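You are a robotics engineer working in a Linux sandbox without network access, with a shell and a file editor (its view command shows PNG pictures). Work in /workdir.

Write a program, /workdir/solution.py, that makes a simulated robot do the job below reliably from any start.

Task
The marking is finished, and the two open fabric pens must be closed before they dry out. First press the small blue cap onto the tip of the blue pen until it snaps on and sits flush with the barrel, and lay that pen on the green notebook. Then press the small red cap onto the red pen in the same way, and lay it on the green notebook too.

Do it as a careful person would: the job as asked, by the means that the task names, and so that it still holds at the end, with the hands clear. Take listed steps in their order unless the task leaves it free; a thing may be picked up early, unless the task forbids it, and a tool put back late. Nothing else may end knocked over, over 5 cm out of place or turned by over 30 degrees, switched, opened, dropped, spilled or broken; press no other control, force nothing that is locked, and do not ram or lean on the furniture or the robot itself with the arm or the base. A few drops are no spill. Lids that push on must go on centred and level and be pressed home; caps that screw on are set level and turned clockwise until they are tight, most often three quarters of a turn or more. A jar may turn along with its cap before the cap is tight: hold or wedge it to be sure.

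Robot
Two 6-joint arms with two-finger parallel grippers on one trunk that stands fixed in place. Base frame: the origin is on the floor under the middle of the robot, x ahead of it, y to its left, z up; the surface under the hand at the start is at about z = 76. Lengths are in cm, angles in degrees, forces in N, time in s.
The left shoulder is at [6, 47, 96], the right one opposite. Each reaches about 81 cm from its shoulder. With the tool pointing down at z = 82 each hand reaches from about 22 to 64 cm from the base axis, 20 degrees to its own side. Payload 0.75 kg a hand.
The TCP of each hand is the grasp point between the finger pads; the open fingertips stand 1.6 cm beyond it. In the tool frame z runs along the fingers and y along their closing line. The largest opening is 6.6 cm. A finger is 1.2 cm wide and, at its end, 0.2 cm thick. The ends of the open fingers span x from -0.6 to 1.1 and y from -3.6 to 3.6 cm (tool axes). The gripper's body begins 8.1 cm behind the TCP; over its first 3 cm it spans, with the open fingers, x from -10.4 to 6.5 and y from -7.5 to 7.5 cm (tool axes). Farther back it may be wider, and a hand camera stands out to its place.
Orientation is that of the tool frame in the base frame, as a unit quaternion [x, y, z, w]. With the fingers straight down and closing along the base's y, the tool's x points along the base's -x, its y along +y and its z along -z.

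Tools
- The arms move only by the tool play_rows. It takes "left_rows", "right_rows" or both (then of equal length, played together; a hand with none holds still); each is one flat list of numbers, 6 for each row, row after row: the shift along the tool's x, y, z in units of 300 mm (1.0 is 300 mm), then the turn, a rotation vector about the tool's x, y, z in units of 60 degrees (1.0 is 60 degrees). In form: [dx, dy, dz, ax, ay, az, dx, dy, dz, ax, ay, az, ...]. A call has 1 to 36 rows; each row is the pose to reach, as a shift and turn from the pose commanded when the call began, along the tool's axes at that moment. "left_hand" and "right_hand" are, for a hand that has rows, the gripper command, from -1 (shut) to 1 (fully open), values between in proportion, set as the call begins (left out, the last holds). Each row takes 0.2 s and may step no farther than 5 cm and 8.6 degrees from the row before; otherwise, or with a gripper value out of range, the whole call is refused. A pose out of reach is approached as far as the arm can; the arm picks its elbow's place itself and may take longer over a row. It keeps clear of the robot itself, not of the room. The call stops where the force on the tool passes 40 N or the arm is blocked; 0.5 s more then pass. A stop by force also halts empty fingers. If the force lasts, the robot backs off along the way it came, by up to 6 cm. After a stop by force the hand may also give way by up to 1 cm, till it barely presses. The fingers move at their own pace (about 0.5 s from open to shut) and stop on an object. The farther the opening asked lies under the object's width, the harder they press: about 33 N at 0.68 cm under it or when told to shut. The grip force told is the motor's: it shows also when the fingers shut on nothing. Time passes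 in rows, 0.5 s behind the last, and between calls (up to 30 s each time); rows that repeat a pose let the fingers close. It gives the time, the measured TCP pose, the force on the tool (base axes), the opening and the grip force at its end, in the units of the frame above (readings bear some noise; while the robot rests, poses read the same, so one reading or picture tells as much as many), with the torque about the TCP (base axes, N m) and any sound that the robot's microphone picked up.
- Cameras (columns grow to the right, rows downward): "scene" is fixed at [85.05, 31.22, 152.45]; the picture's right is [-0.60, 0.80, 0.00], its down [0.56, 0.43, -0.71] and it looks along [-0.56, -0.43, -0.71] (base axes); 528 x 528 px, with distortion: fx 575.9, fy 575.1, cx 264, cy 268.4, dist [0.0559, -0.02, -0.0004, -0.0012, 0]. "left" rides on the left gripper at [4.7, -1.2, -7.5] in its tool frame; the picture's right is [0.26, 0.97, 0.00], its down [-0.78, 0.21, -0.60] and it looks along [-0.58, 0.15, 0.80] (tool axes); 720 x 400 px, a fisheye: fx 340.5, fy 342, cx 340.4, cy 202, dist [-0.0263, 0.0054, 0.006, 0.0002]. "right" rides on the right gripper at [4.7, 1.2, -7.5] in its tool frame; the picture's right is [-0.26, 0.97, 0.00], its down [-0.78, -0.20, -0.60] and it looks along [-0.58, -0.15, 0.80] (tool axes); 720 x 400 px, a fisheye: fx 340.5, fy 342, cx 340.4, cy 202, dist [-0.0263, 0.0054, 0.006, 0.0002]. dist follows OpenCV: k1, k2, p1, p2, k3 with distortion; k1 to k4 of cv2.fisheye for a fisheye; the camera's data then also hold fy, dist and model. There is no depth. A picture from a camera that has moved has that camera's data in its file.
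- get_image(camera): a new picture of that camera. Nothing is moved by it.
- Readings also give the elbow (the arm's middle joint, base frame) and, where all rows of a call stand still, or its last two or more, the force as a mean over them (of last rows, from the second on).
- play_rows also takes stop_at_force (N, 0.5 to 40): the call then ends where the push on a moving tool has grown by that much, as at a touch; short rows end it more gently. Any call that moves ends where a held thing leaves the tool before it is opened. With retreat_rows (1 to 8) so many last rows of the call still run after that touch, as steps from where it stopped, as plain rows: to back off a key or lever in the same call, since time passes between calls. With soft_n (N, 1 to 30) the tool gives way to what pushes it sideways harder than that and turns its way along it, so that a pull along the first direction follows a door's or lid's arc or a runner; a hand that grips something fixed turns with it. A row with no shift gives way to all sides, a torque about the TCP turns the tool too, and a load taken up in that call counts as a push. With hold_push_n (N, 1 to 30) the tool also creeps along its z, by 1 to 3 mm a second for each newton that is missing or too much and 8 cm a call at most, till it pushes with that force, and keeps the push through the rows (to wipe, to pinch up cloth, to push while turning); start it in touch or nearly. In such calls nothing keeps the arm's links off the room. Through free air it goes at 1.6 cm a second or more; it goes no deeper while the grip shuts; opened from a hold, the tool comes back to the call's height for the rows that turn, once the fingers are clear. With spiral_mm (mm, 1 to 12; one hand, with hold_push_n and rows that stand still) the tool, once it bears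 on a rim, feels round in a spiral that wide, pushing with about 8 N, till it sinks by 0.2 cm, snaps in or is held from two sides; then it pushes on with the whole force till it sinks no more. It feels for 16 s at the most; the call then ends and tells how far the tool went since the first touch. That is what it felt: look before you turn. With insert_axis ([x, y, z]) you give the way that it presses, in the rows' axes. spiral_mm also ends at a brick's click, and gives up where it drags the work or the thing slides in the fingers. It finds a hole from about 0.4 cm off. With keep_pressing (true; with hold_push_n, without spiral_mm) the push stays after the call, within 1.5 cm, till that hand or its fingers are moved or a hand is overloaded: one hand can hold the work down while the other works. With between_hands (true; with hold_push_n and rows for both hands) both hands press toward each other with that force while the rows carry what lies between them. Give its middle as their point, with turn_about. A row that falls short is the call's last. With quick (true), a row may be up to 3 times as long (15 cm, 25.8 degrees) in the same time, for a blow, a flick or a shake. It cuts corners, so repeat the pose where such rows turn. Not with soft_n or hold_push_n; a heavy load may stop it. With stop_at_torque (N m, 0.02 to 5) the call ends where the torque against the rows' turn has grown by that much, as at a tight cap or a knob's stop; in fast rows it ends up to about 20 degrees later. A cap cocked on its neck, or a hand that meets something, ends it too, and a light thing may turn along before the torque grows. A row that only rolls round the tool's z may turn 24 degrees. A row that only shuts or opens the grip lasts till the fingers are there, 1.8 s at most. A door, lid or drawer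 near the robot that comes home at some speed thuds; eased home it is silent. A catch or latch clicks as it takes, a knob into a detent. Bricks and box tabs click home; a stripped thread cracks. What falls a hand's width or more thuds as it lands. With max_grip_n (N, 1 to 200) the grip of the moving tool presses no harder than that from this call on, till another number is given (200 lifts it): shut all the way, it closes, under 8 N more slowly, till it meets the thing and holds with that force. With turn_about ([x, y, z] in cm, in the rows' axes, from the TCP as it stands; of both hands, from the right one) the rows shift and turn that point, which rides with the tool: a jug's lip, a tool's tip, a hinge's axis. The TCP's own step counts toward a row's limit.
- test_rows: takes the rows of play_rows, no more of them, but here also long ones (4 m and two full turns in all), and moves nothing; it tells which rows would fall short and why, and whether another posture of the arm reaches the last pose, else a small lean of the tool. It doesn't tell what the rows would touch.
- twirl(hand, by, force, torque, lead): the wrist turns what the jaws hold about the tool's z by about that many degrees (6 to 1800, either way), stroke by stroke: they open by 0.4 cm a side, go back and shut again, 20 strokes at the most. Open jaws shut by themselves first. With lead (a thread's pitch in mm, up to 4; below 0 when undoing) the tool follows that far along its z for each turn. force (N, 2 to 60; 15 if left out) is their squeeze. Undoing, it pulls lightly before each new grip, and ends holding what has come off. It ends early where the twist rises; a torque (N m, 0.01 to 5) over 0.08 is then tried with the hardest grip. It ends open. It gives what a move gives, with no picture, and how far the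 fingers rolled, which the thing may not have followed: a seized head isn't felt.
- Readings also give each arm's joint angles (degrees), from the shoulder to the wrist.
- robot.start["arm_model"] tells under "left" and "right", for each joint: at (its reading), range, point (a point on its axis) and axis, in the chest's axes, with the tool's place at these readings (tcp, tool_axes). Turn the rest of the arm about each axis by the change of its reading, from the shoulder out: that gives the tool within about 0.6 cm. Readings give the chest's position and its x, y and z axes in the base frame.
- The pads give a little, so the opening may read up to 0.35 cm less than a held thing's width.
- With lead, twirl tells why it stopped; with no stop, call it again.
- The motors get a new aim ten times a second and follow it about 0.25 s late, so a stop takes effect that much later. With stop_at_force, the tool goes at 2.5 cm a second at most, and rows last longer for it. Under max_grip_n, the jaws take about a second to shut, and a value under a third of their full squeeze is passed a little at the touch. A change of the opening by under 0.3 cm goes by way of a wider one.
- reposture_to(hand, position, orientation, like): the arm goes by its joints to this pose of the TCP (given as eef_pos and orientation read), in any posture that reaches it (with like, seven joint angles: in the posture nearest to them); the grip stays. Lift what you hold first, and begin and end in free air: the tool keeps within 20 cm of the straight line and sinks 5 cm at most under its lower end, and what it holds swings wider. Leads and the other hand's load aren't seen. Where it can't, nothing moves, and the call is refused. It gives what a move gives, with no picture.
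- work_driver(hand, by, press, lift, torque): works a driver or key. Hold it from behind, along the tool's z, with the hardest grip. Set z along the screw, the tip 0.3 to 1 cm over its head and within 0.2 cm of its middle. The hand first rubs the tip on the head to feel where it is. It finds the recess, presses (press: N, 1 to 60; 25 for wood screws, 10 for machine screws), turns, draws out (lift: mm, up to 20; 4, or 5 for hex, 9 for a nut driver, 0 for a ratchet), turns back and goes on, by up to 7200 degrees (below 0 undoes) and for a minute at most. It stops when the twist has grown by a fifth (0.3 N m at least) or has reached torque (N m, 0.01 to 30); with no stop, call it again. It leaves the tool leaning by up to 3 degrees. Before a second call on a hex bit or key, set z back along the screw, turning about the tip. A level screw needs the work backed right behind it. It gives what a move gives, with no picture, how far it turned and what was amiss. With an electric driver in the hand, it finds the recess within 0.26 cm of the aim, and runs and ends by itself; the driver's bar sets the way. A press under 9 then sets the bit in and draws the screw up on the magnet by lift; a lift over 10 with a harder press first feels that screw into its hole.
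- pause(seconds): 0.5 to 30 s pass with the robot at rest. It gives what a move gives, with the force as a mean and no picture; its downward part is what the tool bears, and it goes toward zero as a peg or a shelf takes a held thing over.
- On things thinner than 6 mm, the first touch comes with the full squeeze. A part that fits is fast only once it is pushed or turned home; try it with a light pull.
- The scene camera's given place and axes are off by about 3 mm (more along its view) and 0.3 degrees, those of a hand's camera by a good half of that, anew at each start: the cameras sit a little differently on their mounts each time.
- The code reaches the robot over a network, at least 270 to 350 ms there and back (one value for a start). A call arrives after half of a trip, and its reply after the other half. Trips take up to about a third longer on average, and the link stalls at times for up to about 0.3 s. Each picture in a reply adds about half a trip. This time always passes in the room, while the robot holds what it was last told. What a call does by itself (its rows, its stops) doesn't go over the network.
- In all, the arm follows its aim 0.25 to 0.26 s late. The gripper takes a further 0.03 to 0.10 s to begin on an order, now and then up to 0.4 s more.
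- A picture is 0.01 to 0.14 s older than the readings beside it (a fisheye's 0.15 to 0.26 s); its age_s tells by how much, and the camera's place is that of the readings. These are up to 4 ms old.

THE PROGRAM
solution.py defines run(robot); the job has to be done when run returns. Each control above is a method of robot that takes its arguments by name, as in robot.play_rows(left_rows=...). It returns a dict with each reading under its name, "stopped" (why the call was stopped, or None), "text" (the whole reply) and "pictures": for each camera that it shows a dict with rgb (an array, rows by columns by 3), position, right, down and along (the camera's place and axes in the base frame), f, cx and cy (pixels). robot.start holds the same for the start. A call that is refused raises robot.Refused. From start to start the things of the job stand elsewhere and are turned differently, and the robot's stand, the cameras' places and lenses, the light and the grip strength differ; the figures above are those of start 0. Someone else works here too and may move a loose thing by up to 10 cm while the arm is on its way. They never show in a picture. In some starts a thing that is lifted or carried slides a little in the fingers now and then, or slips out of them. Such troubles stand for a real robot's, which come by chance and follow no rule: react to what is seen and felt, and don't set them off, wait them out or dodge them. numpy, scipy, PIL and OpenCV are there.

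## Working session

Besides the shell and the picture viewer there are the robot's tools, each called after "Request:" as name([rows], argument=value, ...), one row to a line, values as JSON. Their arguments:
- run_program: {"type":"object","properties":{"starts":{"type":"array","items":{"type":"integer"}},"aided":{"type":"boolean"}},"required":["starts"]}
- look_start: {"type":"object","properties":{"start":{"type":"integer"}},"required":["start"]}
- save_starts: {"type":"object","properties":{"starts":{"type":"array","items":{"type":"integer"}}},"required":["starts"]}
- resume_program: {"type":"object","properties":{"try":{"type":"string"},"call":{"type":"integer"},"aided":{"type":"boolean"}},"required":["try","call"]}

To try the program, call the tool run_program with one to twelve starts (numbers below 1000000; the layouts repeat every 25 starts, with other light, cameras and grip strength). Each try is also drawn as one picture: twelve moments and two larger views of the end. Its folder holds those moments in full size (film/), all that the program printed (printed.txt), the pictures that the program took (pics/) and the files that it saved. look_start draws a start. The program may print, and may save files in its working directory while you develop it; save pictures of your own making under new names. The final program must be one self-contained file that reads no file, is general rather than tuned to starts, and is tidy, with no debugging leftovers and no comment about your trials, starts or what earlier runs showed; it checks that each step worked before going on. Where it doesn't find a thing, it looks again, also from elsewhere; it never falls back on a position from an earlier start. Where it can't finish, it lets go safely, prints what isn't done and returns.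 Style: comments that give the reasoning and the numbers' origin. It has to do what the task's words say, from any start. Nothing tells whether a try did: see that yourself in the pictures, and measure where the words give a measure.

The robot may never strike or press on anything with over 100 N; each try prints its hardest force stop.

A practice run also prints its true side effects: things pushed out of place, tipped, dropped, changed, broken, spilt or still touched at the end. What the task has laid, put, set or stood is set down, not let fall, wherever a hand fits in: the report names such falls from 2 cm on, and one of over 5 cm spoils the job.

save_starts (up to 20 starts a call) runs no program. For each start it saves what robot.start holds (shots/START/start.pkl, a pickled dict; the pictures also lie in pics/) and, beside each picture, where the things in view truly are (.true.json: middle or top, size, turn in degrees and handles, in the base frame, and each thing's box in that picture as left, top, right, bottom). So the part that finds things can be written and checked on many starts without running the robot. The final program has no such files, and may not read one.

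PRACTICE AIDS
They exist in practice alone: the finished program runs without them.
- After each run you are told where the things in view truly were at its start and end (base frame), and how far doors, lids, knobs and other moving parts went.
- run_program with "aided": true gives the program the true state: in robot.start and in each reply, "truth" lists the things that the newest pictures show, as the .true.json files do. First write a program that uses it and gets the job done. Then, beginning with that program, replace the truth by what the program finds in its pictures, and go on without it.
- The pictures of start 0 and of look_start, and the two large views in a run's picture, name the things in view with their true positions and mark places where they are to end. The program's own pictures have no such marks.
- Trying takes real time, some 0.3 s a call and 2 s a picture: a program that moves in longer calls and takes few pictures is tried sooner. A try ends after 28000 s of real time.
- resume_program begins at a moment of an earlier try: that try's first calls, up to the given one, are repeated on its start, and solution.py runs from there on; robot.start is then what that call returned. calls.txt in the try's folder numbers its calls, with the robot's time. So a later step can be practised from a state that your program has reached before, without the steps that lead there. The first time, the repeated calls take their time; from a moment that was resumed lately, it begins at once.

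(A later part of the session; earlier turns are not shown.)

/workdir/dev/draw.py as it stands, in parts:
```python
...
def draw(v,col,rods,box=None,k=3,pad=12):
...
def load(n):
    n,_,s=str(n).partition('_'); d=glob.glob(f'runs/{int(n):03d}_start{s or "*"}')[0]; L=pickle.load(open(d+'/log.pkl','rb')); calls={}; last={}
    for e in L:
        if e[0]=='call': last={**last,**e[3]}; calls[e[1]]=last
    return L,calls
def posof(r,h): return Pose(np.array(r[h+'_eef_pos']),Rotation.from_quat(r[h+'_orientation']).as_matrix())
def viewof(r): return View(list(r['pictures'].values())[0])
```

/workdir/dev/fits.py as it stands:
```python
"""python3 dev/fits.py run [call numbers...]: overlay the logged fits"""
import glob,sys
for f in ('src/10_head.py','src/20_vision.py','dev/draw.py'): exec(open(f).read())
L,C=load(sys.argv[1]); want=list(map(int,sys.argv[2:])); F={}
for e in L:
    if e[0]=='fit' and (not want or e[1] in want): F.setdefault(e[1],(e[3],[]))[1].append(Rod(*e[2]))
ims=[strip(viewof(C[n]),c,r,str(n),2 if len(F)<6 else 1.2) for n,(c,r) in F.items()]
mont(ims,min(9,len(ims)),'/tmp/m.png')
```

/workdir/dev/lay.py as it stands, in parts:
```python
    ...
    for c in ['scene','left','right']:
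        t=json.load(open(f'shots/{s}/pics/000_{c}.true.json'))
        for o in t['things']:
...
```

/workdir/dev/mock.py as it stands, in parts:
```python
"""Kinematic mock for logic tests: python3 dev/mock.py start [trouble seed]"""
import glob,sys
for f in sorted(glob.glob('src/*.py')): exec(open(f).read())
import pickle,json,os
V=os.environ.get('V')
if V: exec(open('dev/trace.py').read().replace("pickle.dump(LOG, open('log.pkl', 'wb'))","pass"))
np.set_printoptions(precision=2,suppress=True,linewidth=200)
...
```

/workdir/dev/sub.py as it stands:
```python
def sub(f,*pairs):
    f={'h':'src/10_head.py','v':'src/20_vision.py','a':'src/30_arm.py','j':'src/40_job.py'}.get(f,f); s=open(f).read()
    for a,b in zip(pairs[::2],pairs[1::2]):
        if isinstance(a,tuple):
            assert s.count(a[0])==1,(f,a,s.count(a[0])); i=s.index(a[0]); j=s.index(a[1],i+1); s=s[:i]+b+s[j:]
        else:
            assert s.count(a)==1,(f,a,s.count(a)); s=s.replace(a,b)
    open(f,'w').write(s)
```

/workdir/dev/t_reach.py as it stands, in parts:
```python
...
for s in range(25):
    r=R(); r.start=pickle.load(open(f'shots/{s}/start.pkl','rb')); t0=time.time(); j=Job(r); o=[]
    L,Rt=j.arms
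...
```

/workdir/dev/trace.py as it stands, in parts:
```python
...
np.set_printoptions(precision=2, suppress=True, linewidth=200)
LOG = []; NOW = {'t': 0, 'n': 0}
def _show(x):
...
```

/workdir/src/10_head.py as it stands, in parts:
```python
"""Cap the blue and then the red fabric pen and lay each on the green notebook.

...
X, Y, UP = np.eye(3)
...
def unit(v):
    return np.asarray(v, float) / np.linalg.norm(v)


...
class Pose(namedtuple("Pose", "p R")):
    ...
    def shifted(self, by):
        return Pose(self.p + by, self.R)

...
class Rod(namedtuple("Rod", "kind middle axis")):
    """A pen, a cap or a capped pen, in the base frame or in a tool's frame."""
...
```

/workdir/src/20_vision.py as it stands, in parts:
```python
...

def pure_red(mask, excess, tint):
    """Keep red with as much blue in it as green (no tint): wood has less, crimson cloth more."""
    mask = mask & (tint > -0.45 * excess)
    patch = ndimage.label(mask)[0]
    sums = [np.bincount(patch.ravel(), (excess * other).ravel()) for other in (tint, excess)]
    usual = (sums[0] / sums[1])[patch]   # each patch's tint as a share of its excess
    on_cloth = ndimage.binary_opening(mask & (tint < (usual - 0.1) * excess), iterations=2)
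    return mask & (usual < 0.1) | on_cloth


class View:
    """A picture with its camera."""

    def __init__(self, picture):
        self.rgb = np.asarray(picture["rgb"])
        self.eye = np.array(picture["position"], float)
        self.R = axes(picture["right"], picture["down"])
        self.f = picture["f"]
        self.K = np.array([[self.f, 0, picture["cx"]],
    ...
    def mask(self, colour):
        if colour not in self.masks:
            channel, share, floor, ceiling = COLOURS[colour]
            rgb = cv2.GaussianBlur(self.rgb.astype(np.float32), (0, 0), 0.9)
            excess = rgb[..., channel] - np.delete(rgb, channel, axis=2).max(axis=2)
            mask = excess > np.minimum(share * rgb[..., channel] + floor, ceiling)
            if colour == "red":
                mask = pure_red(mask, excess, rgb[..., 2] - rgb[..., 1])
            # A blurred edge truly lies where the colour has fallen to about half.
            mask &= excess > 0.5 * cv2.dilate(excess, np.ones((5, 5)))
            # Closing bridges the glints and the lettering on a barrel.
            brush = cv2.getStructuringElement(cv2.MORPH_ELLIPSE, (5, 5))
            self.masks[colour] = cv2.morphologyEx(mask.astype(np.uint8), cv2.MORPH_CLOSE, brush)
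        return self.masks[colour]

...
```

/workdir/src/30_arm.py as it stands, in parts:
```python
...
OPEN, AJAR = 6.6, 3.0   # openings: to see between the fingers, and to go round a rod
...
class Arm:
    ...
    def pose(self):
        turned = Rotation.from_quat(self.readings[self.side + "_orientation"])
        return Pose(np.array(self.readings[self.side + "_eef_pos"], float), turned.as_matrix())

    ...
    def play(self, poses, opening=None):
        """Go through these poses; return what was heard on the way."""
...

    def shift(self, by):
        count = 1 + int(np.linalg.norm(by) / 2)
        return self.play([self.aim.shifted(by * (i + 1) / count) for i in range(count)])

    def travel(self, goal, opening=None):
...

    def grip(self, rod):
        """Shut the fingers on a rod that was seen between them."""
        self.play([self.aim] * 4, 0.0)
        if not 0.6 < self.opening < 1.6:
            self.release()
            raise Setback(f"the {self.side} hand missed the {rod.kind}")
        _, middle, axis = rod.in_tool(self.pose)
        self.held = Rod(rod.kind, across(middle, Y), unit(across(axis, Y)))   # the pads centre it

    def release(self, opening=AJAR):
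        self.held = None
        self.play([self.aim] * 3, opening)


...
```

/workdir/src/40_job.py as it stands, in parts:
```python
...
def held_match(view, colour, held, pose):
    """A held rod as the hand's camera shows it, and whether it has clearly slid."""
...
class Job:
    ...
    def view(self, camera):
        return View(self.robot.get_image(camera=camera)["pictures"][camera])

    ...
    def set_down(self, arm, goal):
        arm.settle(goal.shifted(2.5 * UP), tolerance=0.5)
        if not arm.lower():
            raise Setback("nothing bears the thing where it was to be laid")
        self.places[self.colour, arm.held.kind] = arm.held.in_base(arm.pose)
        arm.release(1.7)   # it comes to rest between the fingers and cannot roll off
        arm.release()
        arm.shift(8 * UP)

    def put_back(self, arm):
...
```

View /tmp/m.png

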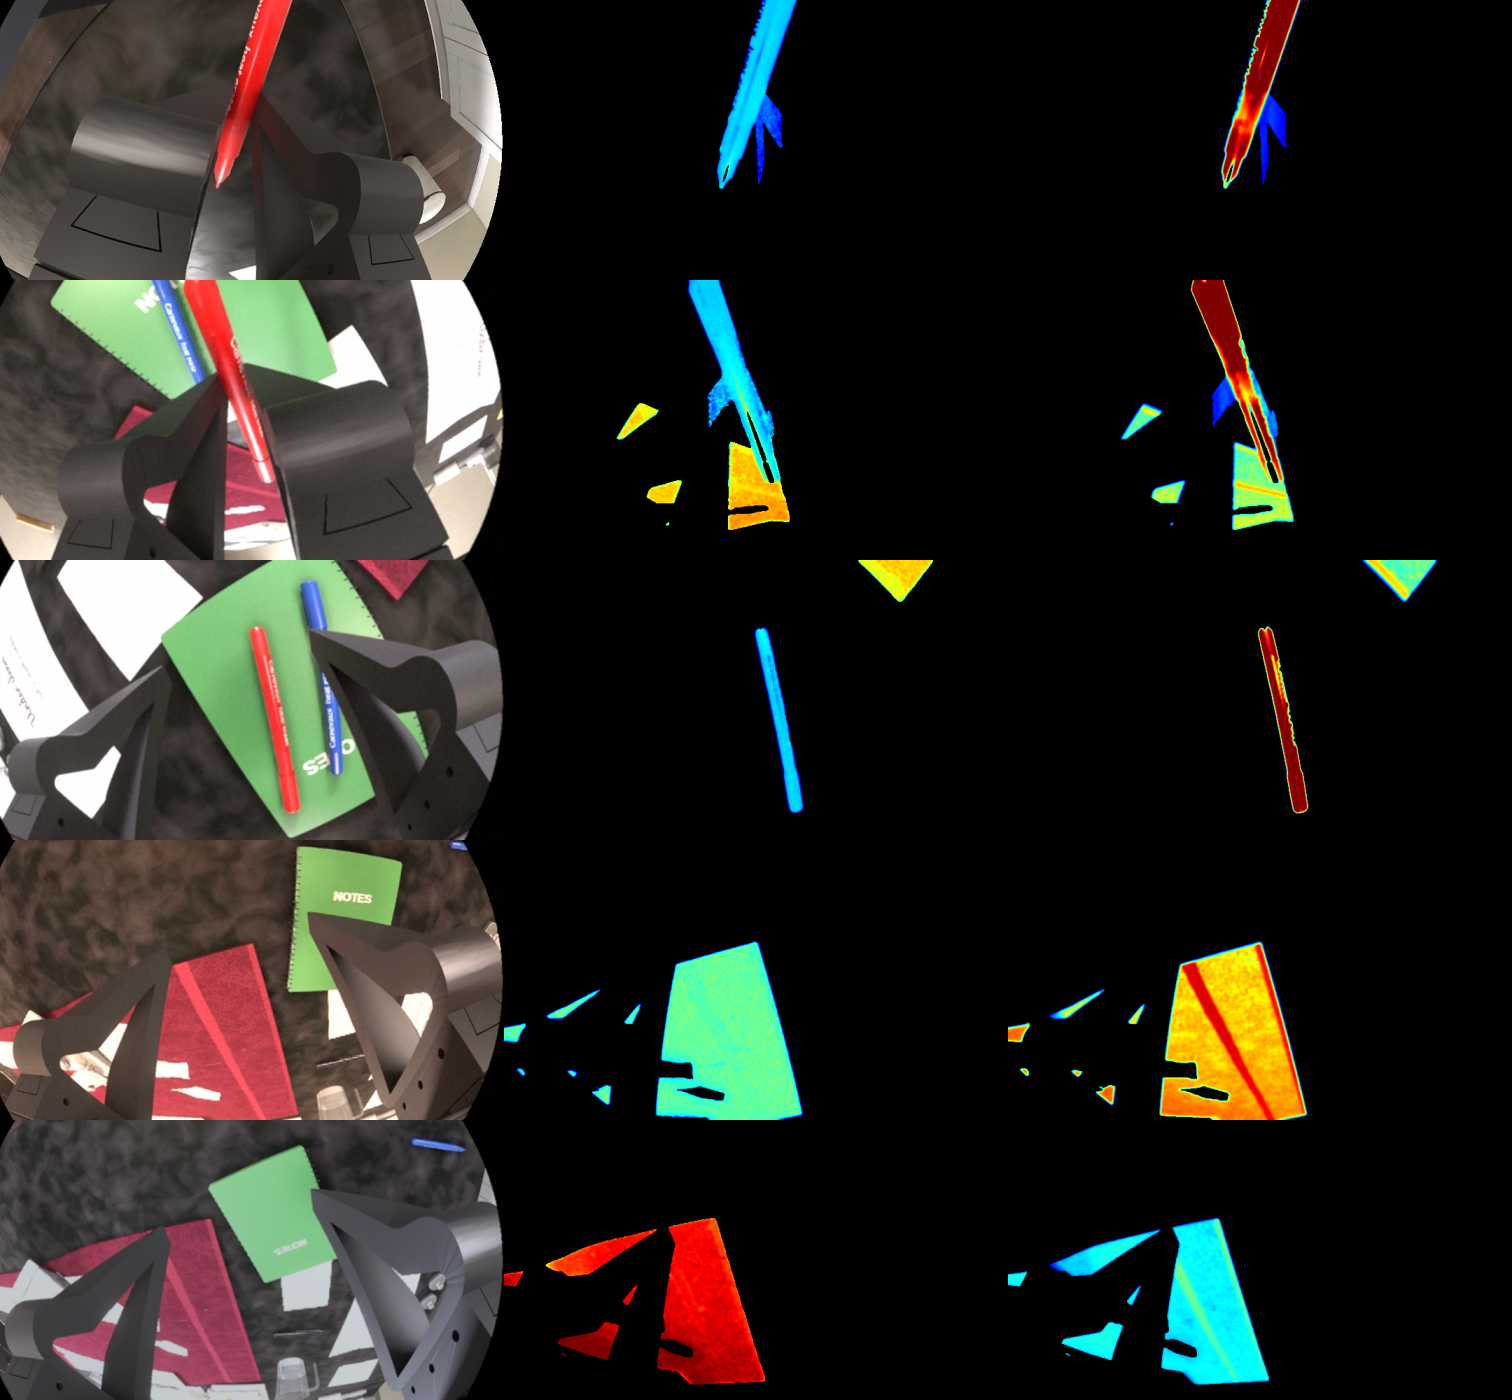

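```bash
cd /workdir && cat > /tmp/g.py <<'EOF'
import glob,sys
for f in sorted(glob.glob('src/*.py'))+['dev/draw.py']: exec(open(f).read())
R=[]
for s in range(40):
    st=pickle.load(open(f'shots/{s}/start.pkl','rb'))
    for c in ('scene','left','right'):
        v=View(st['pictures'][c]); T=json.load(open(f'shots/{s}/pics/000_{c}.true.json'))['things']
        rgb=cv2.GaussianBlur(v.rgb.astype(np.float32),(0,0),.9); r,g,b=rgb.transpose(2,0,1)
        grey=(np.ptp(rgb,axis=2)<.35*rgb.max(2))&(g>25)&(rgb.max(2)<230)
        k=np.quantile((b/np.maximum(g,1))[grey],[.5,.8]); kr=np.median((r/np.maximum(g,1))[grey])
        ex=r-np.maximum(g,b); m=ndimage.binary_erosion(ex>np.maximum(np.minimum(.28*r+4,55),35))
        box=np.zeros(m.shape,bool)
        for t in T:
            if t['name']=='red fabric pen':
                x0,y0,x1,y1=map(int,t['box']); box[max(y0,0):y1,max(x0,0):x1]=True
        cloth=ndimage.binary_erosion(m&~box&(b-g>-.1*ex),iterations=8)
        out=[]
        for kk in (1,*k):
            t=(b/kk-g)/np.maximum(ex,1)
            out+=[np.quantile(t[m&box],.9) if (m&box).sum()>30 else np.nan,np.quantile(t[cloth],.1) if cloth.sum()>200 else np.nan]
        R.append([s,'slr'.index(c[0]),*k,kr,*out,np.median(ex[m&box]) if (m&box).sum()>30 else np.nan])
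R=np.array(R)
for c in range(3):
    print('slr'[c]); A=R[R[:,1]==c,2:]; print(np.nanquantile(A,[0,.1,.5,.9,1],axis=0))
L,C=load('9_0')
for e in L:
    if e[0]=='call' and e[2]=='get_image' and e[1]>85:
        v=viewof(e[3]);rgb=cv2.GaussianBlur(v.rgb.astype(np.float32),(0,0),.9); r,g,b=rgb.transpose(2,0,1)
        grey=(np.ptp(rgb,axis=2)<.35*rgb.max(2))&(g>25)&(rgb.max(2)<230); k=np.quantile((b/np.maximum(g,1))[grey],[.5,.8])
        ex=r-np.maximum(g,b); m=v.mask('red')>0
        print(e[1],list(e[3]['pictures']),k,np.quantile(((b/k[1]-g)/np.maximum(ex,1))[m],[.1,.5,.9]) if m.any() else '',np.quantile(ex[m],[.1,.25,.5,.9]) if m.any() else '')
EOF
python3 /tmp/g.py
```

```text
s
[[  0.85   0.88   1.02  -0.04   0.08   0.02   0.2   -0.01   0.16 102.06]
 [  0.87   0.91   1.05  -0.03   0.11   0.02   0.21  -0.     0.17 109.74]
 [  0.91   0.96   1.09  -0.01   0.16   0.08   0.24   0.02   0.19 121.15]
 [  0.95   1.01   1.13   0.02   0.22   0.1    0.29   0.04   0.22 133.56]
 [  1.03   1.09   1.14   0.12   0.34   0.2    0.31   0.13   0.26 143.6 ]]
l
[[  0.84   0.9    1.    -0.06   0.1    0.02   0.21  -0.01   0.18  78.51]
 [  0.87   0.91   1.03  -0.03   0.13   0.03   0.22   0.     0.19 122.53]
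 [  0.93   0.96   1.07  -0.01   0.19   0.05   0.26   0.02   0.22 136.73]
 [  0.97   1.01   1.14   0.02   0.3    0.12   0.3    0.07   0.26 151.21]
 [  1.     1.05   1.21   0.04   0.3    0.25   0.3    0.11   0.27 161.7 ]]
r
[[  0.85   0.88   1.02  -0.05   0.07   0.03   0.17  -0.01   0.15  92.66]
 [  0.88   0.91   1.03  -0.02   0.12   0.04   0.23   0.01   0.19 101.61]
 [  0.92   0.95   1.08  -0.01   0.17   0.06   0.25   0.02   0.22 127.58]
 [  0.96   1.     1.11   0.01   0.23   0.11   0.29   0.06   0.25 136.54]
 [  1.02   1.06   1.21   0.03   0.36   0.14   0.33   0.09   0.29 148.35]]
86 ['right'] [0.94 0.96] [0.05 0.07 0.09] [22.23 24.3  30.58 36.78]
89 ['left'] [0.93 0.98] [-0.02 -0.    0.01] [ 90.66 124.33 160.29 183.59]
91 ['left'] [0.93 1.  ] [-0.1  -0.02 -0.01] [ 30.65  93.71 172.18 193.96]
105 ['right'] [0.95 0.98] [-0.01  0.01  0.03] [ 94.11 128.97 140.29 177.84]
107 ['right'] [0.95 0.98] [-0.01 -0.    0.01] [110.38 139.85 168.79 197.83]
111 ['right'] [0.95 0.98] [-0.05 -0.01  0.  ] [ 25.12  39.83 120.99 179.31]
113 ['left'] [0.92 0.95] [-0.06 -0.01  0.  ] [ 24.55  85.46 156.57 205.93]
116 ['left'] [0.89 0.93] [-0.05  0.    0.05] [ 36.71  54.47  65.06 129.92]
117 ['right'] [0.95 0.99] [-0.07 -0.02 -0.  ] [ 36.63  81.47 116.86 185.56]
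121 ['left'] [0.89 0.93] [-0.05 -0.    0.05] [ 36.41  54.82  65.65 132.46]
122 ['right'] [0.95 0.99] [-0.07 -0.01 -0.  ] [ 38.    86.28 129.29 190.32]
142 ['left'] [0.91 0.97] [-0.09 -0.02  0.  ] [ 24.77  45.75  77.82 169.1 ]
145 ['right'] [0.95 0.99] [-0.07 -0.02  0.02] [ 73.24  91.42 119.65 167.09]
147 ['right'] [0.94 0.98] [-0.05 -0.01  0.04] [ 69.98  90.72 118.97 165.51]
155 ['right'] [0.95 0.98] [-0.03  0.01  0.27] [ 45.35  83.37 101.45 200.75]
156 ['scene'] [0.92 0.98] [-0.2  -0.05 -0.03] [ 66.87  81.39 102.16 127.57]
171 ['right'] [0.93 0.98] [-0.12 -0.01  0.  ] [108.78 144.23 173.55 198.77]
174 ['right'] [0.93 0.96] [-0.09  0.03  0.08] [ 80.51 102.81 124.78 154.32]
```

```bash
cd /workdir && cat > dev/calls.py <<'EOF'
"""python3 dev/calls.py run side a b"""
import glob,sys
for f in ('src/10_head.py','src/20_vision.py','dev/draw.py'): exec(open(f).read())
L,C=load(sys.argv[1]); h=sys.argv[2]
for a,b in zip(sys.argv[3::2],sys.argv[4::2]):
  for e in L:
    if e[0]=='call' and int(a)<=e[1]<=int(b) and e[2]!='get_image':
        r=e[3]; print(e[1],r['t'],np.array(r[h+'_eef_pos']),'F',np.array(r[h+'_force']),'w',r[h+'_grip_width'],r[h+'_finger_force'],np.array(r[h+'_joint angles']),r.get('heard',''),r['stopped'] or '')
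  print()
EOF
python3 dev/calls.py 9_0 right 63 85 159 170; python3 dev/calls.py 9_1 right 152 164;  python3 dev/calls.py 9_0 left 6 15
```

```text
63 93.7 [35.55  0.13 93.98] F [ -8.2 -11.8   5.7] w 2.96 0.1 [ 58.7  29.3   0.  118.9   2.5 -59.    2.8]  
64 95.5 [35.56  0.19 93.98] F [-5.5 -8.4  6.8] w 0.77 33.3 [ 58.7  29.4   0.  118.8   2.4 -58.9   2.8]  
65 97.1 [35.58  0.21 93.99] F [-4.9 -7.4  6.5] w 0.77 33.0 [ 58.7  29.4   0.  118.7   2.4 -58.9   2.8]  
66 98.7 [35.6   0.22 94.  ] F [-4.5 -5.8  5.6] w 0.77 32.8 [ 58.7  29.5   0.  118.7   2.4 -58.9   2.8]  
67 103.8 [35.66  0.29 94.  ] F [-3.3 -4.   4.6] w 0.77 32.8 [ 58.6  29.5   0.  118.5   2.4 -58.9   2.8]  
68 104.8 [35.66  0.29 93.99] F [-2.1 -3.6  4.8] w 0.77 32.8 [ 58.6  29.5   0.  118.5   2.4 -59.    2.8]  
69 109.6 [ 50.04 -14.49  86.8 ] F [-17.5 -16.   -0.4] w 0.77 32.9 [ 43.2  39.8   0.   68.9 -20.6  66.1  79.2]  
72 112.3 [ 50.22 -14.4   86.11] F [-6.5 -5.1  3.8] w 0.77 32.9 [ 43.2  40.7   0.   68.7 -20.8  65.5  79.7]  
73 114.5 [ 50.48 -14.17  81.47] F [2.6 2.6 4.5] w 0.77 32.6 [ 43.1  45.    0.   70.1 -22.   59.8  82.3]  
74 116.7 [ 50.08 -14.76  80.85] F [-6.3 -5.5  4.1] w 0.77 33.0 [ 43.   44.6   0.   72.3 -22.3  58.5  82.7]  
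75 117.7 [ 50.24 -14.68  80.25] F [2.2 4.3 4.9] w 0.77 32.4 [ 42.9  45.2   0.   72.4 -22.6  57.4  83.1]  
76 118.7 [ 50.24 -14.67  79.95] F [1.7 2.4 4.5] w 0.77 33.0 [ 42.9  45.5   0.   72.4 -22.6  57.1  83.2]  
77 119.7 [ 50.26 -14.66  79.71] F [1.5 1.7 5.6] w 0.77 32.8 [ 42.9  45.8   0.   72.4 -22.7  56.8  83.4]  
78 120.7 [ 50.27 -14.7   79.35] F [0.9 2.  5.8] w 0.77 32.9 [ 42.9  46.2   0.   72.5 -22.9  56.5  83.7]  
79 121.7 [ 50.32 -14.69  79.34] F [-2.8  1.  10.7] w 0.77 33.3 [ 42.9  46.2   0.   72.5 -23.1  56.3  83.8]  
80 122.7 [ 50.33 -14.65  79.32] F [-6.9 -4.4 12.4] w 0.77 32.3 [ 42.9  46.2   0.   72.5 -23.1  56.2  83.8]  
81 123.7 [ 50.34 -14.65  79.32] F [-0.3 -1.1  5.6] w 0.77 32.6 [ 42.9  46.2   0.   72.5 -23.1  56.2  83.8]  
82 125.3 [ 50.34 -14.68  79.35] F [1.3 1.3 2.3] w 1.66 0.2 [ 42.9  46.2   0.   72.5 -23.3  56.3  84.1]  
83 126.9 [ 50.35 -14.66  79.5 ] F [3.  4.2 4.4] w 2.96 0.0 [ 43.   46.    0.   72.6 -23.4  56.3  84.1]  
84 128.7 [ 49.72 -15.28  84.7 ] F [-3.4 -1.4 -8.1] w 2.96 0.1 [ 43.   41.3   0.   70.4 -21.2  65.4  79.8]  
85 130.3 [ 47.3  -12.87  85.38] F [-18.  -14.8  -0.1] w 6.56 0.0 [39.6 42.9  0.  63.8 -0.1 73.3 68.2]  

159 253.2 [ 53.77 -12.55  80.79] F [1.8 1.  5.2] w 0.9 33.0 [  35.3   51.8    0.    56.3    1.5   62.9 -115.6]  
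160 255.4 [ 53.33 -12.91  80.13] F [-1.4 -0.1  5.7] w 0.9 32.9 [  35.3   51.2    0.    58.8    1.5   61.2 -115.8]  
161 256.4 [ 53.51 -12.83  79.58] F [3.7 2.5 6.3] w 0.9 32.9 [  35.3   51.8    0.    58.8    1.6   60.2 -115.8]  
162 257.4 [ 53.53 -12.86  79.29] F [2.  1.8 6.3] w 0.9 32.8 [  35.2   52.1    0.    58.9    1.6   59.9 -115.8]  
163 258.4 [ 53.52 -12.82  79.06] F [2.2 3.4 6.5] w 0.9 33.3 [  35.2   52.3    0.    58.9    1.6   59.6 -115.8]  
164 259.4 [ 53.54 -12.8   79.04] F [-2.1 -2.  10.8] w 0.9 33.2 [  35.2   52.3    0.    58.9    1.7   59.5 -115.9]  
165 260.4 [ 53.6  -12.78  79.04] F [-8.3 -5.1 12.9] w 0.9 33.2 [  35.2   52.4    0.    58.9    1.7   59.3 -115.9]  
166 261.4 [ 53.61 -12.78  79.03] F [-4.2 -3.7  6.3] w 0.9 33.2 [  35.2   52.4    0.    58.9    1.7   59.3 -115.9]  
167 263.0 [ 53.6  -12.75  79.06] F [3.7 3.5 8.1] w 1.68 0.1 [  35.2   52.3    0.    58.9    1.7   59.3 -115.9]  
168 264.6 [ 53.62 -12.73  79.17] F [3.2 2.3 7. ] w 2.94 0.0 [  35.2   52.2    0.    58.9    1.7   59.3 -115.9]  
169 266.4 [ 52.69 -13.36  83.82] F [-3.1 -3.2 -8.5] w 2.98 0.1 [  35.2   49.     0.    55.6    1.7   69.8 -115.9]  
170 268.4 [ 55.18 -13.54  85.75] F [3.5 2.1 4.7] w 6.58 0.1 [ 43.4  49.5   0.   55.8 -31.   67.8 -96.9]  

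152 248.2 [51.82 -6.32 81.27] F [-1.4  0.   5. ] w 0.9 32.7 [ 36.9  53.    0.   55.1  17.2  58.  -52.6]  
153 249.2 [51.88 -6.32 80.58] F [5.5 3.4 4.7] w 0.9 32.9 [ 36.9  53.6   0.   55.4  17.3  57.  -53. ]  
154 250.3 [51.9  -6.32 80.27] F [4.7 2.8 5.2] w 0.9 32.7 [ 36.9  53.8   0.   55.5  17.4  56.6 -53.1]  
155 251.3 [51.91 -6.35 79.94] F [4.6 3.8 4.6] w 0.9 32.8 [ 36.9  54.1   0.   55.6  17.5  56.3 -53.3]  
156 252.4 [51.89 -6.36 79.53] F [3.4 1.6 4.1] w 0.9 33.0 [ 36.9  54.5   0.   55.6  17.5  56.  -53.3]  
157 253.5 [51.88 -6.36 79.27] F [1.2 1.  5.1] w 0.9 32.8 [ 36.9  54.8   0.   55.7  17.6  55.7 -53.4]  
158 254.6 [51.93 -6.32 79.19] F [7.7 4.8 7.2] w 0.9 32.9 [ 36.9  54.9   0.   55.7  17.7  55.5 -53.5]  
159 255.6 [51.97 -6.28 79.2 ] F [2.2 0.5 8.6] w 0.9 32.5 [ 36.8  54.9   0.   55.8  17.8  55.2 -53.6]  
160 256.7 [51.98 -6.27 79.19] F [8.8 6.4 3.5] w 0.9 33.1 [ 36.8  54.9   0.   55.8  17.9  55.2 -53.6]  
161 258.4 [51.91 -6.21 79.22] F [17.6 14.4  5.7] w 1.69 0.7 [ 36.9  54.7   0.   56.1  18.   54.9 -53.7]  
162 260.9 [51.89 -6.16 79.26] F [12.8  9.   1.1] w 2.98 0.1 [ 36.9  54.7   0.   56.1  18.2  54.8 -54. ]  
163 262.8 [51.27 -6.72 84.32] F [-1.8 -1.5 -7.7] w 3.0 0.1 [ 36.9  50.9   0.   52.9  16.   64.6 -50.4]  
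164 264.4 [ 50.85 -11.42  83.45] F [22.1 15.6 -4.1] w 6.6 0.0 [ 34.4  46.2   0.   62.5  12.9  63.3 -52.3]  

6 10.3 [41.11 15.09 79.39] F [-4.9  4.2  3.7] w 3.01 0.0 [ 42.2  36.6   0.   88.4   0.4  54.5 129.3]  
7 11.3 [41.17 15.03 78.63] F [-1.8  2.3  5.6] w 3.01 0.1 [ 42.2  37.5   0.   88.4   0.4  53.4 129.3]  
8 12.3 [41.18 14.98 78.34] F [0.4 1.4 5.7] w 3.01 0.0 [ 42.2  37.8   0.   88.4   0.4  53.  129.3]  
9 13.4 [41.17 14.99 78.02] F [-2.2  2.4  4. ] w 3.01 0.1 [ 42.2  38.2   0.   88.4   0.4  52.7 129.3]  
10 14.4 [41.23 14.96 77.75] F [-1.3  1.5  6.1] w 3.01 0.0 [ 42.2  38.5   0.   88.4   0.4  52.2 129.3]  
11 15.4 [41.23 14.94 77.67] F [-4.1  4.7  8.4] w 2.98 0.2 [ 42.2  38.6   0.   88.4   0.3  52.1 129.3]  
12 16.4 [41.26 14.94 77.66] F [-1.1  0.9 14.4] w 2.93 0.0 [ 42.2  38.6   0.   88.4   0.3  52.  129.4]  
13 17.4 [41.25 14.95 77.66] F [-1.2  0.6  5.9] w 2.96 0.0 [ 42.2  38.6   0.   88.4   0.3  52.1 129.4]  
14 19.2 [41.28 14.94 77.67] F [-0.4  0.   4.6] w 0.91 32.9 [ 42.2  38.6   0.   88.4   0.3  52.  129.4]  
15 21.0 [40.64 15.54 83.54] F [-3.   1.9 -8.4] w 0.91 33.3 [ 42.1  32.6   0.   86.4   0.3  62.7 129.4]  
```

```bash
cd /workdir && cat > /tmp/p.py <<'EOF'
exec(open('dev/sub.py').read())
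sub('v',('def pure_red','class View'),
'''def pure_red(rgb, excess):
    """Where red has as much blue in it as green, judged against the picture's greys.

    As a share of the red's excess, crimson cloth has 0.15 or more blue over, wood 0.45 under.
    """
    _, green, blue = np.moveaxis(rgb + 1, 2, 0)
    top = rgb.max(axis=2)
    grey = (np.ptp(rgb, axis=2) < 0.35 * top) & (top > 25) & (top < 230)
    cast = np.quantile(np.append((blue / green)[grey], 1), 0.8)   # most greys here are warm
    tint = blue / cast - green
    return ndimage.binary_opening((tint > -0.45 * excess) & (tint < 0.12 * excess))


''',
'mask = pure_red(mask, excess, rgb[..., 2] - rgb[..., 1])','mask &= pure_red(rgb, excess)',
'''            mask &= excess > 0.5 * cv2.dilate(excess, np.ones((5, 5)))
''','''            mask &= excess > 0.5 * cv2.dilate(excess, np.ones((5, 5)))
            # What a pen throws on the fingers beside it has a fifth of its colour.
            mask &= excess > 0.22 * cv2.dilate(excess, np.ones((61, 61)))
''')
sub('a',
'''    def shift(self, by):
        count = 1 + int(np.linalg.norm(by) / 2)
        return self.play([self.aim.shifted(by * (i + 1) / count) for i in range(count)])
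''','''    def shift(self, by, opening=None):
        count = 1 + int(np.linalg.norm(by) / 2)
        return self.play([self.aim.shifted(by * (i + 1) / count) for i in range(count)], opening)
''',
'''    def grip(self, rod):''','''    def lift_off(self):
        """Rise just clear of what the hand rests on; the joints' slack takes up 2 to 3 cm."""
        height = self.pose.p[2]
        for step in [1.0] + [0.3] * 10:
            if self.pose.p[2] < height + 0.1:
                self.shift(step * UP)

    def grip(self, rod):''')
sub('j','''        arm.release(1.7)   # it comes to rest between the fingers and cannot roll off
        arm.release()
        arm.shift(8 * UP)
''','''        arm.lift_off()     # or the opening fingers would drag the notebook along
        arm.release(1.7)   # the pen comes to rest between the fingers and cannot roll off
        arm.shift(6 * UP, AJAR)
''')
sub('dev/trace.py',"LOG = []; NOW","import builtins, sys\nOUT = []\ndef print(*a):\n    OUT.append(' '.join(map(str, a)))\n    if 'V' in globals() or not (OUT[-1][0].isdigit() or OUT[-1].startswith('      TRUE') or 'heard: snap' in OUT[-1]): builtins.print(NOW['n'], OUT[-1][:600 if 'Traceback' not in OUT[-1] else None])\nLOG = []; NOW",
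"    pickle.dump(LOG, open('log.pkl', 'wb'))","    if 'V' not in globals(): pickle.dump(LOG, open('log.pkl', 'wb')); open('trace.txt', 'w').write('\\n'.join(OUT) + '\\n')")
sub('dev/mock.py',""".replace("pickle.dump(LOG, open('log.pkl', 'wb'))","pass")""","")
EOF
python3 /tmp/p.py; python3 dev/t_scene.py | cut -c1-250; cat > /tmp/g.py <<'EOF'
import glob,sys
for f in sorted(glob.glob('src/*.py'))+['dev/draw.py']: exec(open(f).read())
L,C=load('9_0'); v=viewof(C[155]); m,s=held_match(v,'red',Rod('capped',np.array([-1.47,0,1.07]),unit([-.94,0,.34])),posof(C[155],'right')); print(m,s)
EOF
python3 /tmp/g.py; python3 dev/fits.py 9_0 33 34 111 113 121 122 142 155 171; dev/build.sh dev
```

```text
shots/2 0.5s ['FALSE blue cap [39.32 -8.85 76.52] 0.99 0.87', "MISSING blue {'blue fabric pen'}"]
shots/4 0.4s ['FALSE blue cap [39.14 -9.08 76.55] 0.99 0.92', "MISSING blue {'blue fabric pen'}", 'FALSE red pen [  84.77 -133.57   76.54] 0.89 0.60']
shots/8 0.4s ['blue blue fabric pen as pen [-0.02 -1.   -0.04] 1.00 0.92', 'blue pen cap as cap [ 0.74 -0.67  0.02] 0.99 0.65', 'FALSE red cap [ 52.57 -73.31  76.55] 0.97 0.51', 'FALSE red pen [ 56.08 -87.72  76.42] 0.93 0.50', 'FALSE red cap [ 74.8 
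shots/9 0.5s ['blue blue fabric pen as pen [-0.06 -1.    0.01] 1.00 0.91', 'blue pen cap as cap [-0.7   0.72  0.01] 0.99 0.87', 'FALSE red cap [ 53.99 -74.92  76.76] 0.88 0.53', 'FALSE red cap [ 78.41 -91.49  76.48] 0.93 0.50']
shots/10 0.3s ['blue pen cap as cap [-0.87  0.5  -0.  ] 0.99 0.71']
shots/17 0.4s ['blue blue fabric pen as pen [-0.06 -1.   -0.  ] 1.00 0.92', 'blue pen cap as cap [ 0.6  -0.8   0.02] 0.99 0.71']
shots/29 0.3s ['blue pen cap as cap [-0.54 -0.84  0.  ] 0.99 0.76']
shots/33 0.5s ['blue blue fabric pen as pen [-0.07 -1.    0.02] 1.00 0.92', 'blue pen cap as cap [ 0.67 -0.74  0.03] 0.99 0.71', 'FALSE red cap [  77.29 -137.89   76.48] 0.89 0.53']
shots/38 0.2s ['blue pen cap as cap [-0.82  0.58  0.04] 0.98 0.72']
[0.63 1.   0.95] [1.65 1.   1.  ] [0.09 0.98 0.65]
Match(rod=Rod(kind='capped', middle=array([ 52.53, -12.47,  86.13]), axis=array([ 0.87, -0.49,  0.01])), agrees=np.float64(0.9873096446700508), filled=np.float64(0.8308026030368764), cost=np.float64(50.90727815366708)) False
1161 solution.py
```

View /tmp/m.png

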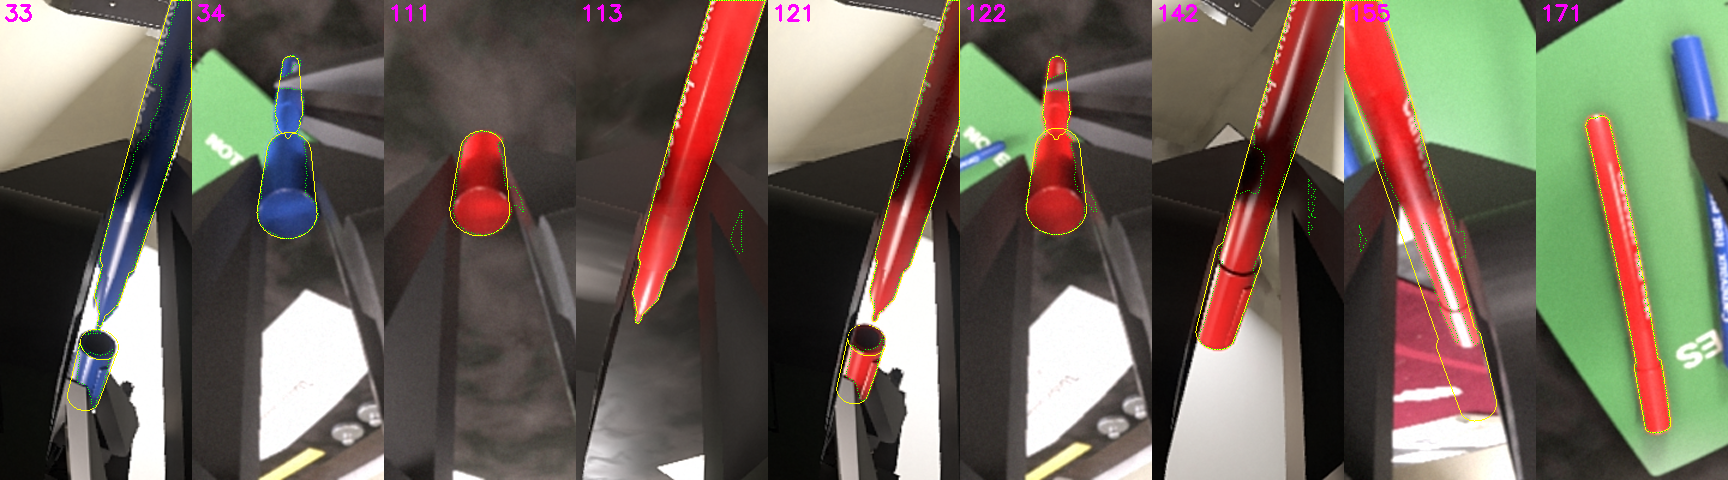

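Request:
run_program(starts=[2,3,4,5,6,7], aided=true)

```text
start 2: the program ran to its end; ended at 251 s after 145 calls; force stops 0; side effects: none; picture: runs/010_start2/film.png
truly, at the start (base frame, cm): blue fabric pen middle [41.3, 13.7, 76.5], turned -3.0 degrees; notebook middle [52.5, -16.3, 76.7], turned 87.0 degrees; red fabric pen middle [33.3, 13.7, 76.5], turned -3.0 degrees; pen cap middle [31.0, -7.0, 77.7], turned -90.0 degrees; pen cap middle [37.0, -7.0, 77.7], turned -90.0 degrees; pattern weight middle [59.0, 23.5, 77.5], turned -90.0 degrees; pocket welt piece middle [67.0, -12.0, 76.1], its own corners [[58.0, -7.0, 76.0], [58.0, -17.0, 76.0], [76.0, -17.0, 76.1], [76.0, -7.0, 76.0]], 100% lying open
truly, at the end (base frame, cm): blue fabric pen middle [41.5, 14.5, 76.5], turned 3.0 degrees; notebook middle [52.5, -16.3, 76.7], turned 87.0 degrees; red fabric pen middle [33.3, 13.7, 76.5], turned -3.0 degrees; pen cap middle [31.0, -7.0, 77.7], turned -90.0 degrees; pen cap middle [37.1, -7.4, 77.7], turned -90.0 degrees
34 Trying again: pen and cap could not be made out together.
44 Trying again: pen and cap could not be made out together.
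54 Trying again: pen and cap could not be made out together.
64 Trying again: pen and cap could not be made out together.
74 Trying again: pen and cap could not be made out together.
84 Trying again: pen and cap could not be made out together.
94 Trying again: pen and cap could not be made out together.
104 Giving up: pen and cap could not be made out together. Not done: cap the blue pen; lay the blue pen on the notebook; cap the red pen; lay the red pen on the notebook; see that the blue pen still lies there.

start 3: the program ran to its end; ended at 454 s after 304 calls; force stops 0; side effects: blue pen/cap tipped; picture: runs/010_start3/film.png
truly, at the start (base frame, cm): blue fabric pen middle [41.3, 8.7, 76.5], turned -3.0 degrees; notebook middle [53.4, -20.6, 76.7], turned -74.0 degrees; red fabric pen middle [33.3, 8.7, 76.5], turned -3.0 degrees; pen cap middle [37.0, -12.0, 77.7], turned -90.0 degrees; pen cap middle [31.0, -12.0, 77.7], turned -90.0 degrees; pocket welt piece middle [67.0, -17.0, 76.1], its own corners [[58.0, -12.0, 76.0], [58.0, -22.0, 76.0], [76.0, -22.0, 76.1], [76.0, -12.0, 76.0]], 100% lying open; pattern weight middle [59.0, 18.5, 77.5], turned -90.0 degrees
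truly, at the end (base frame, cm): blue fabric pen middle [41.3, 8.7, 76.5], turned 4.0 degrees; notebook middle [53.4, -20.6, 76.7], turned -74.0 degrees; red fabric pen middle [33.3, 8.7, 76.5], turned -3.0 degrees; pen cap middle [31.0, -12.0, 77.7], turned -90.0 degrees; pen cap middle [37.4, -12.9, 76.6], turned 147.0 degrees; pattern weight middle [59.0, 18.5, 77.5], turned -90.0 degrees; pattern weight middle [66.5, 18.7, 77.5], turned -70.0 degrees; pocket welt piece middle [67.0, -17.0, 76.1], its own corners [[58.0, -12.0, 76.0], [58.0, -22.0, 76.0], [76.0, -22.0, 76.1], [76.0, -12.0, 76.0]], 100% lying open
54 Trying again: the cap did not snap on.
84 Trying again: the cap did not snap on.
100 Trying again: pen and cap could not be made out together.
139 Trying again: the cap did not snap on.
174 Trying again: the cap did not snap on.
184 Trying again: pen and cap could not be made out together.
227 Trying again: the cap did not snap on.
261 Giving up: the cap did not snap on. Not done: cap the blue pen; lay the blue pen on the notebook; cap the red pen; lay the red pen on the notebook; see that the blue pen still lies there.

start 4: the program ran to its end; ended at 375 s after 258 calls; force stops 0; side effects: none; picture: runs/010_start4/film.png
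truly, at the start (base frame, cm): blue fabric pen middle [41.3, 13.7, 76.5], turned -3.0 degrees; notebook middle [47.4, -10.8, 76.6], turned -180.0 degrees; red fabric pen middle [33.3, 13.7, 76.5], turned -3.0 degrees; pen cap middle [37.0, -7.0, 77.7], turned -90.0 degrees; pen cap middle [31.0, -7.0, 77.7], turned -90.0 degrees; pattern weight middle [59.0, 23.5, 77.5], turned -90.0 degrees; pattern weight middle [66.5, 23.7, 77.5], turned -70.0 degrees; pocket welt piece middle [67.0, -12.0, 76.1], its own corners [[58.0, -7.0, 76.0], [58.0, -17.0, 76.0], [76.0, -17.0, 76.1], [76.0, -7.0, 76.0]], 100% lying open; pattern weight middle [74.0, 23.3, 77.5], turned -50.0 degrees
truly, at the end (base frame, cm): blue fabric pen middle [47.1, -12.0, 77.9], turned 13.0 degrees; notebook middle [46.3, -10.9, 76.6], turned 178.0 degrees; red fabric pen middle [43.5, -12.8, 77.9], turned -1.0 degrees; pen cap middle [43.6, -7.0, 77.9], turned -2.0 degrees; pen cap middle [45.8, -6.4, 77.9], turned 13.0 degrees; pattern weight middle [66.5, 23.7, 77.5], turned -70.0 degrees
120 Trying again: the left hand has lost what it held.
210 Trying again: the red pen does not lie on the notebook.
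256 Both pens are capped and lie on the notebook.

start 5: the program ran to its end; ended at 295 s after 164 calls; force stops 0; side effects: none; picture: runs/010_start5/film.png
truly, at the start (base frame, cm): blue fabric pen middle [74.2, -40.7, 76.5], turned -48.0 degrees; notebook middle [63.6, -68.2, 76.7], turned -128.0 degrees; red fabric pen middle [68.6, -35.0, 76.5], turned -48.0 degrees; pen cap middle [52.3, -48.1, 77.7], turned -135.0 degrees; pen cap middle [56.6, -52.3, 77.7], turned -135.0 degrees
truly, at the end (base frame, cm): blue fabric pen middle [74.8, -40.8, 76.5], turned -74.0 degrees; notebook middle [63.6, -68.2, 76.7], turned -128.0 degrees; red fabric pen middle [68.6, -35.0, 76.5], turned -48.0 degrees; pen cap middle [52.3, -48.1, 77.7], turned -135.0 degrees; pen cap middle [56.0, -52.5, 77.7], turned -134.0 degrees
43 Trying again: pen and cap could not be made out together.
53 Trying again: pen and cap could not be made out together.
63 Trying again: pen and cap could not be made out together.
73 Trying again: pen and cap could not be made out together.
83 Trying again: pen and cap could not be made out together.
93 Trying again: pen and cap could not be made out together.
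103 Trying again: pen and cap could not be made out together.
113 Giving up: pen and cap could not be made out together. Not done: cap the blue pen; lay the blue pen on the notebook; cap the red pen; lay the red pen on the notebook; see that the blue pen still lies there.

start 6: the program ran to its end; ended at 328 s after 207 calls; force stops 0; side effects: none; picture: runs/010_start6/film.png
truly, at the start (base frame, cm): blue fabric pen middle [41.3, 8.7, 76.5], turned -3.0 degrees; notebook middle [53.5, -19.6, 76.7], turned -101.0 degrees; red fabric pen middle [33.3, 8.7, 76.5], turned -3.0 degrees; pen cap middle [37.0, -12.0, 77.7], turned -90.0 degrees; pen cap middle [31.0, -12.0, 77.7], turned -90.0 degrees; pattern weight middle [59.0, 18.5, 77.5], turned -90.0 degrees; pocket welt piece middle [67.0, -17.0, 76.1], its own corners [[58.0, -12.0, 76.0], [58.0, -22.0, 76.0], [76.0, -22.0, 76.1], [76.0, -12.0, 76.0]], 100% lying open; pattern weight middle [66.5, 18.7, 77.5], turned -70.0 degrees
truly, at the end (base frame, cm): blue fabric pen middle [52.5, -19.0, 77.9], turned -120.0 degrees; notebook middle [53.3, -19.8, 76.7], turned -101.0 degrees; red fabric pen middle [52.1, -24.7, 77.9], turned -105.0 degrees; pen cap middle [57.8, -26.1, 78.0], turned -105.0 degrees; pen cap middle [57.5, -21.8, 78.0], turned -120.0 degrees; pattern weight middle [59.0, 18.5, 77.5], turned -90.0 degrees; pattern weight middle [66.5, 18.7, 77.5], turned -70.0 degrees
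6 Trying again: the blue pen is not before the left hand.
121 Trying again: the red cap is not where it was seen.
205 Both pens are capped and lie on the notebook.

start 7: the program ran to its end; ended at 290 s after 195 calls; force stops 0; side effects: none; picture: runs/010_start7/film.png
truly, at the start (base frame, cm): blue fabric pen middle [41.3, 13.7, 76.5], turned -3.0 degrees; notebook middle [49.0, -4.9, 76.6], turned 180.0 degrees; red fabric pen middle [33.3, 13.7, 76.5], turned -3.0 degrees; pen cap middle [31.0, -7.0, 77.7], turned -90.0 degrees; pen cap middle [37.0, -7.0, 77.7], turned -90.0 degrees; pocket welt piece middle [67.0, -12.0, 76.1], its own corners [[58.0, -7.0, 76.0], [58.0, -17.0, 76.0], [76.0, -17.0, 76.1], [76.0, -7.0, 76.0]], 100% lying open
truly, at the end (base frame, cm): blue fabric pen middle [46.0, -6.5, 77.9], turned 18.0 degrees; notebook middle [49.0, -4.9, 76.6], turned 180.0 degrees; red fabric pen middle [51.9, -6.5, 77.9], turned 2.0 degrees; pattern weight middle [59.0, 23.5, 77.5], turned -90.0 degrees; pen cap middle [44.2, -1.0, 77.9], turned 17.0 degrees; pen cap middle [51.6, -0.8, 77.9], turned 2.0 degrees; pattern weight middle [66.5, 23.7, 77.5], turned -70.0 degrees
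6 Trying again: the blue pen is not before the left hand.
193 Both pens are capped and lie on the notebook.
```

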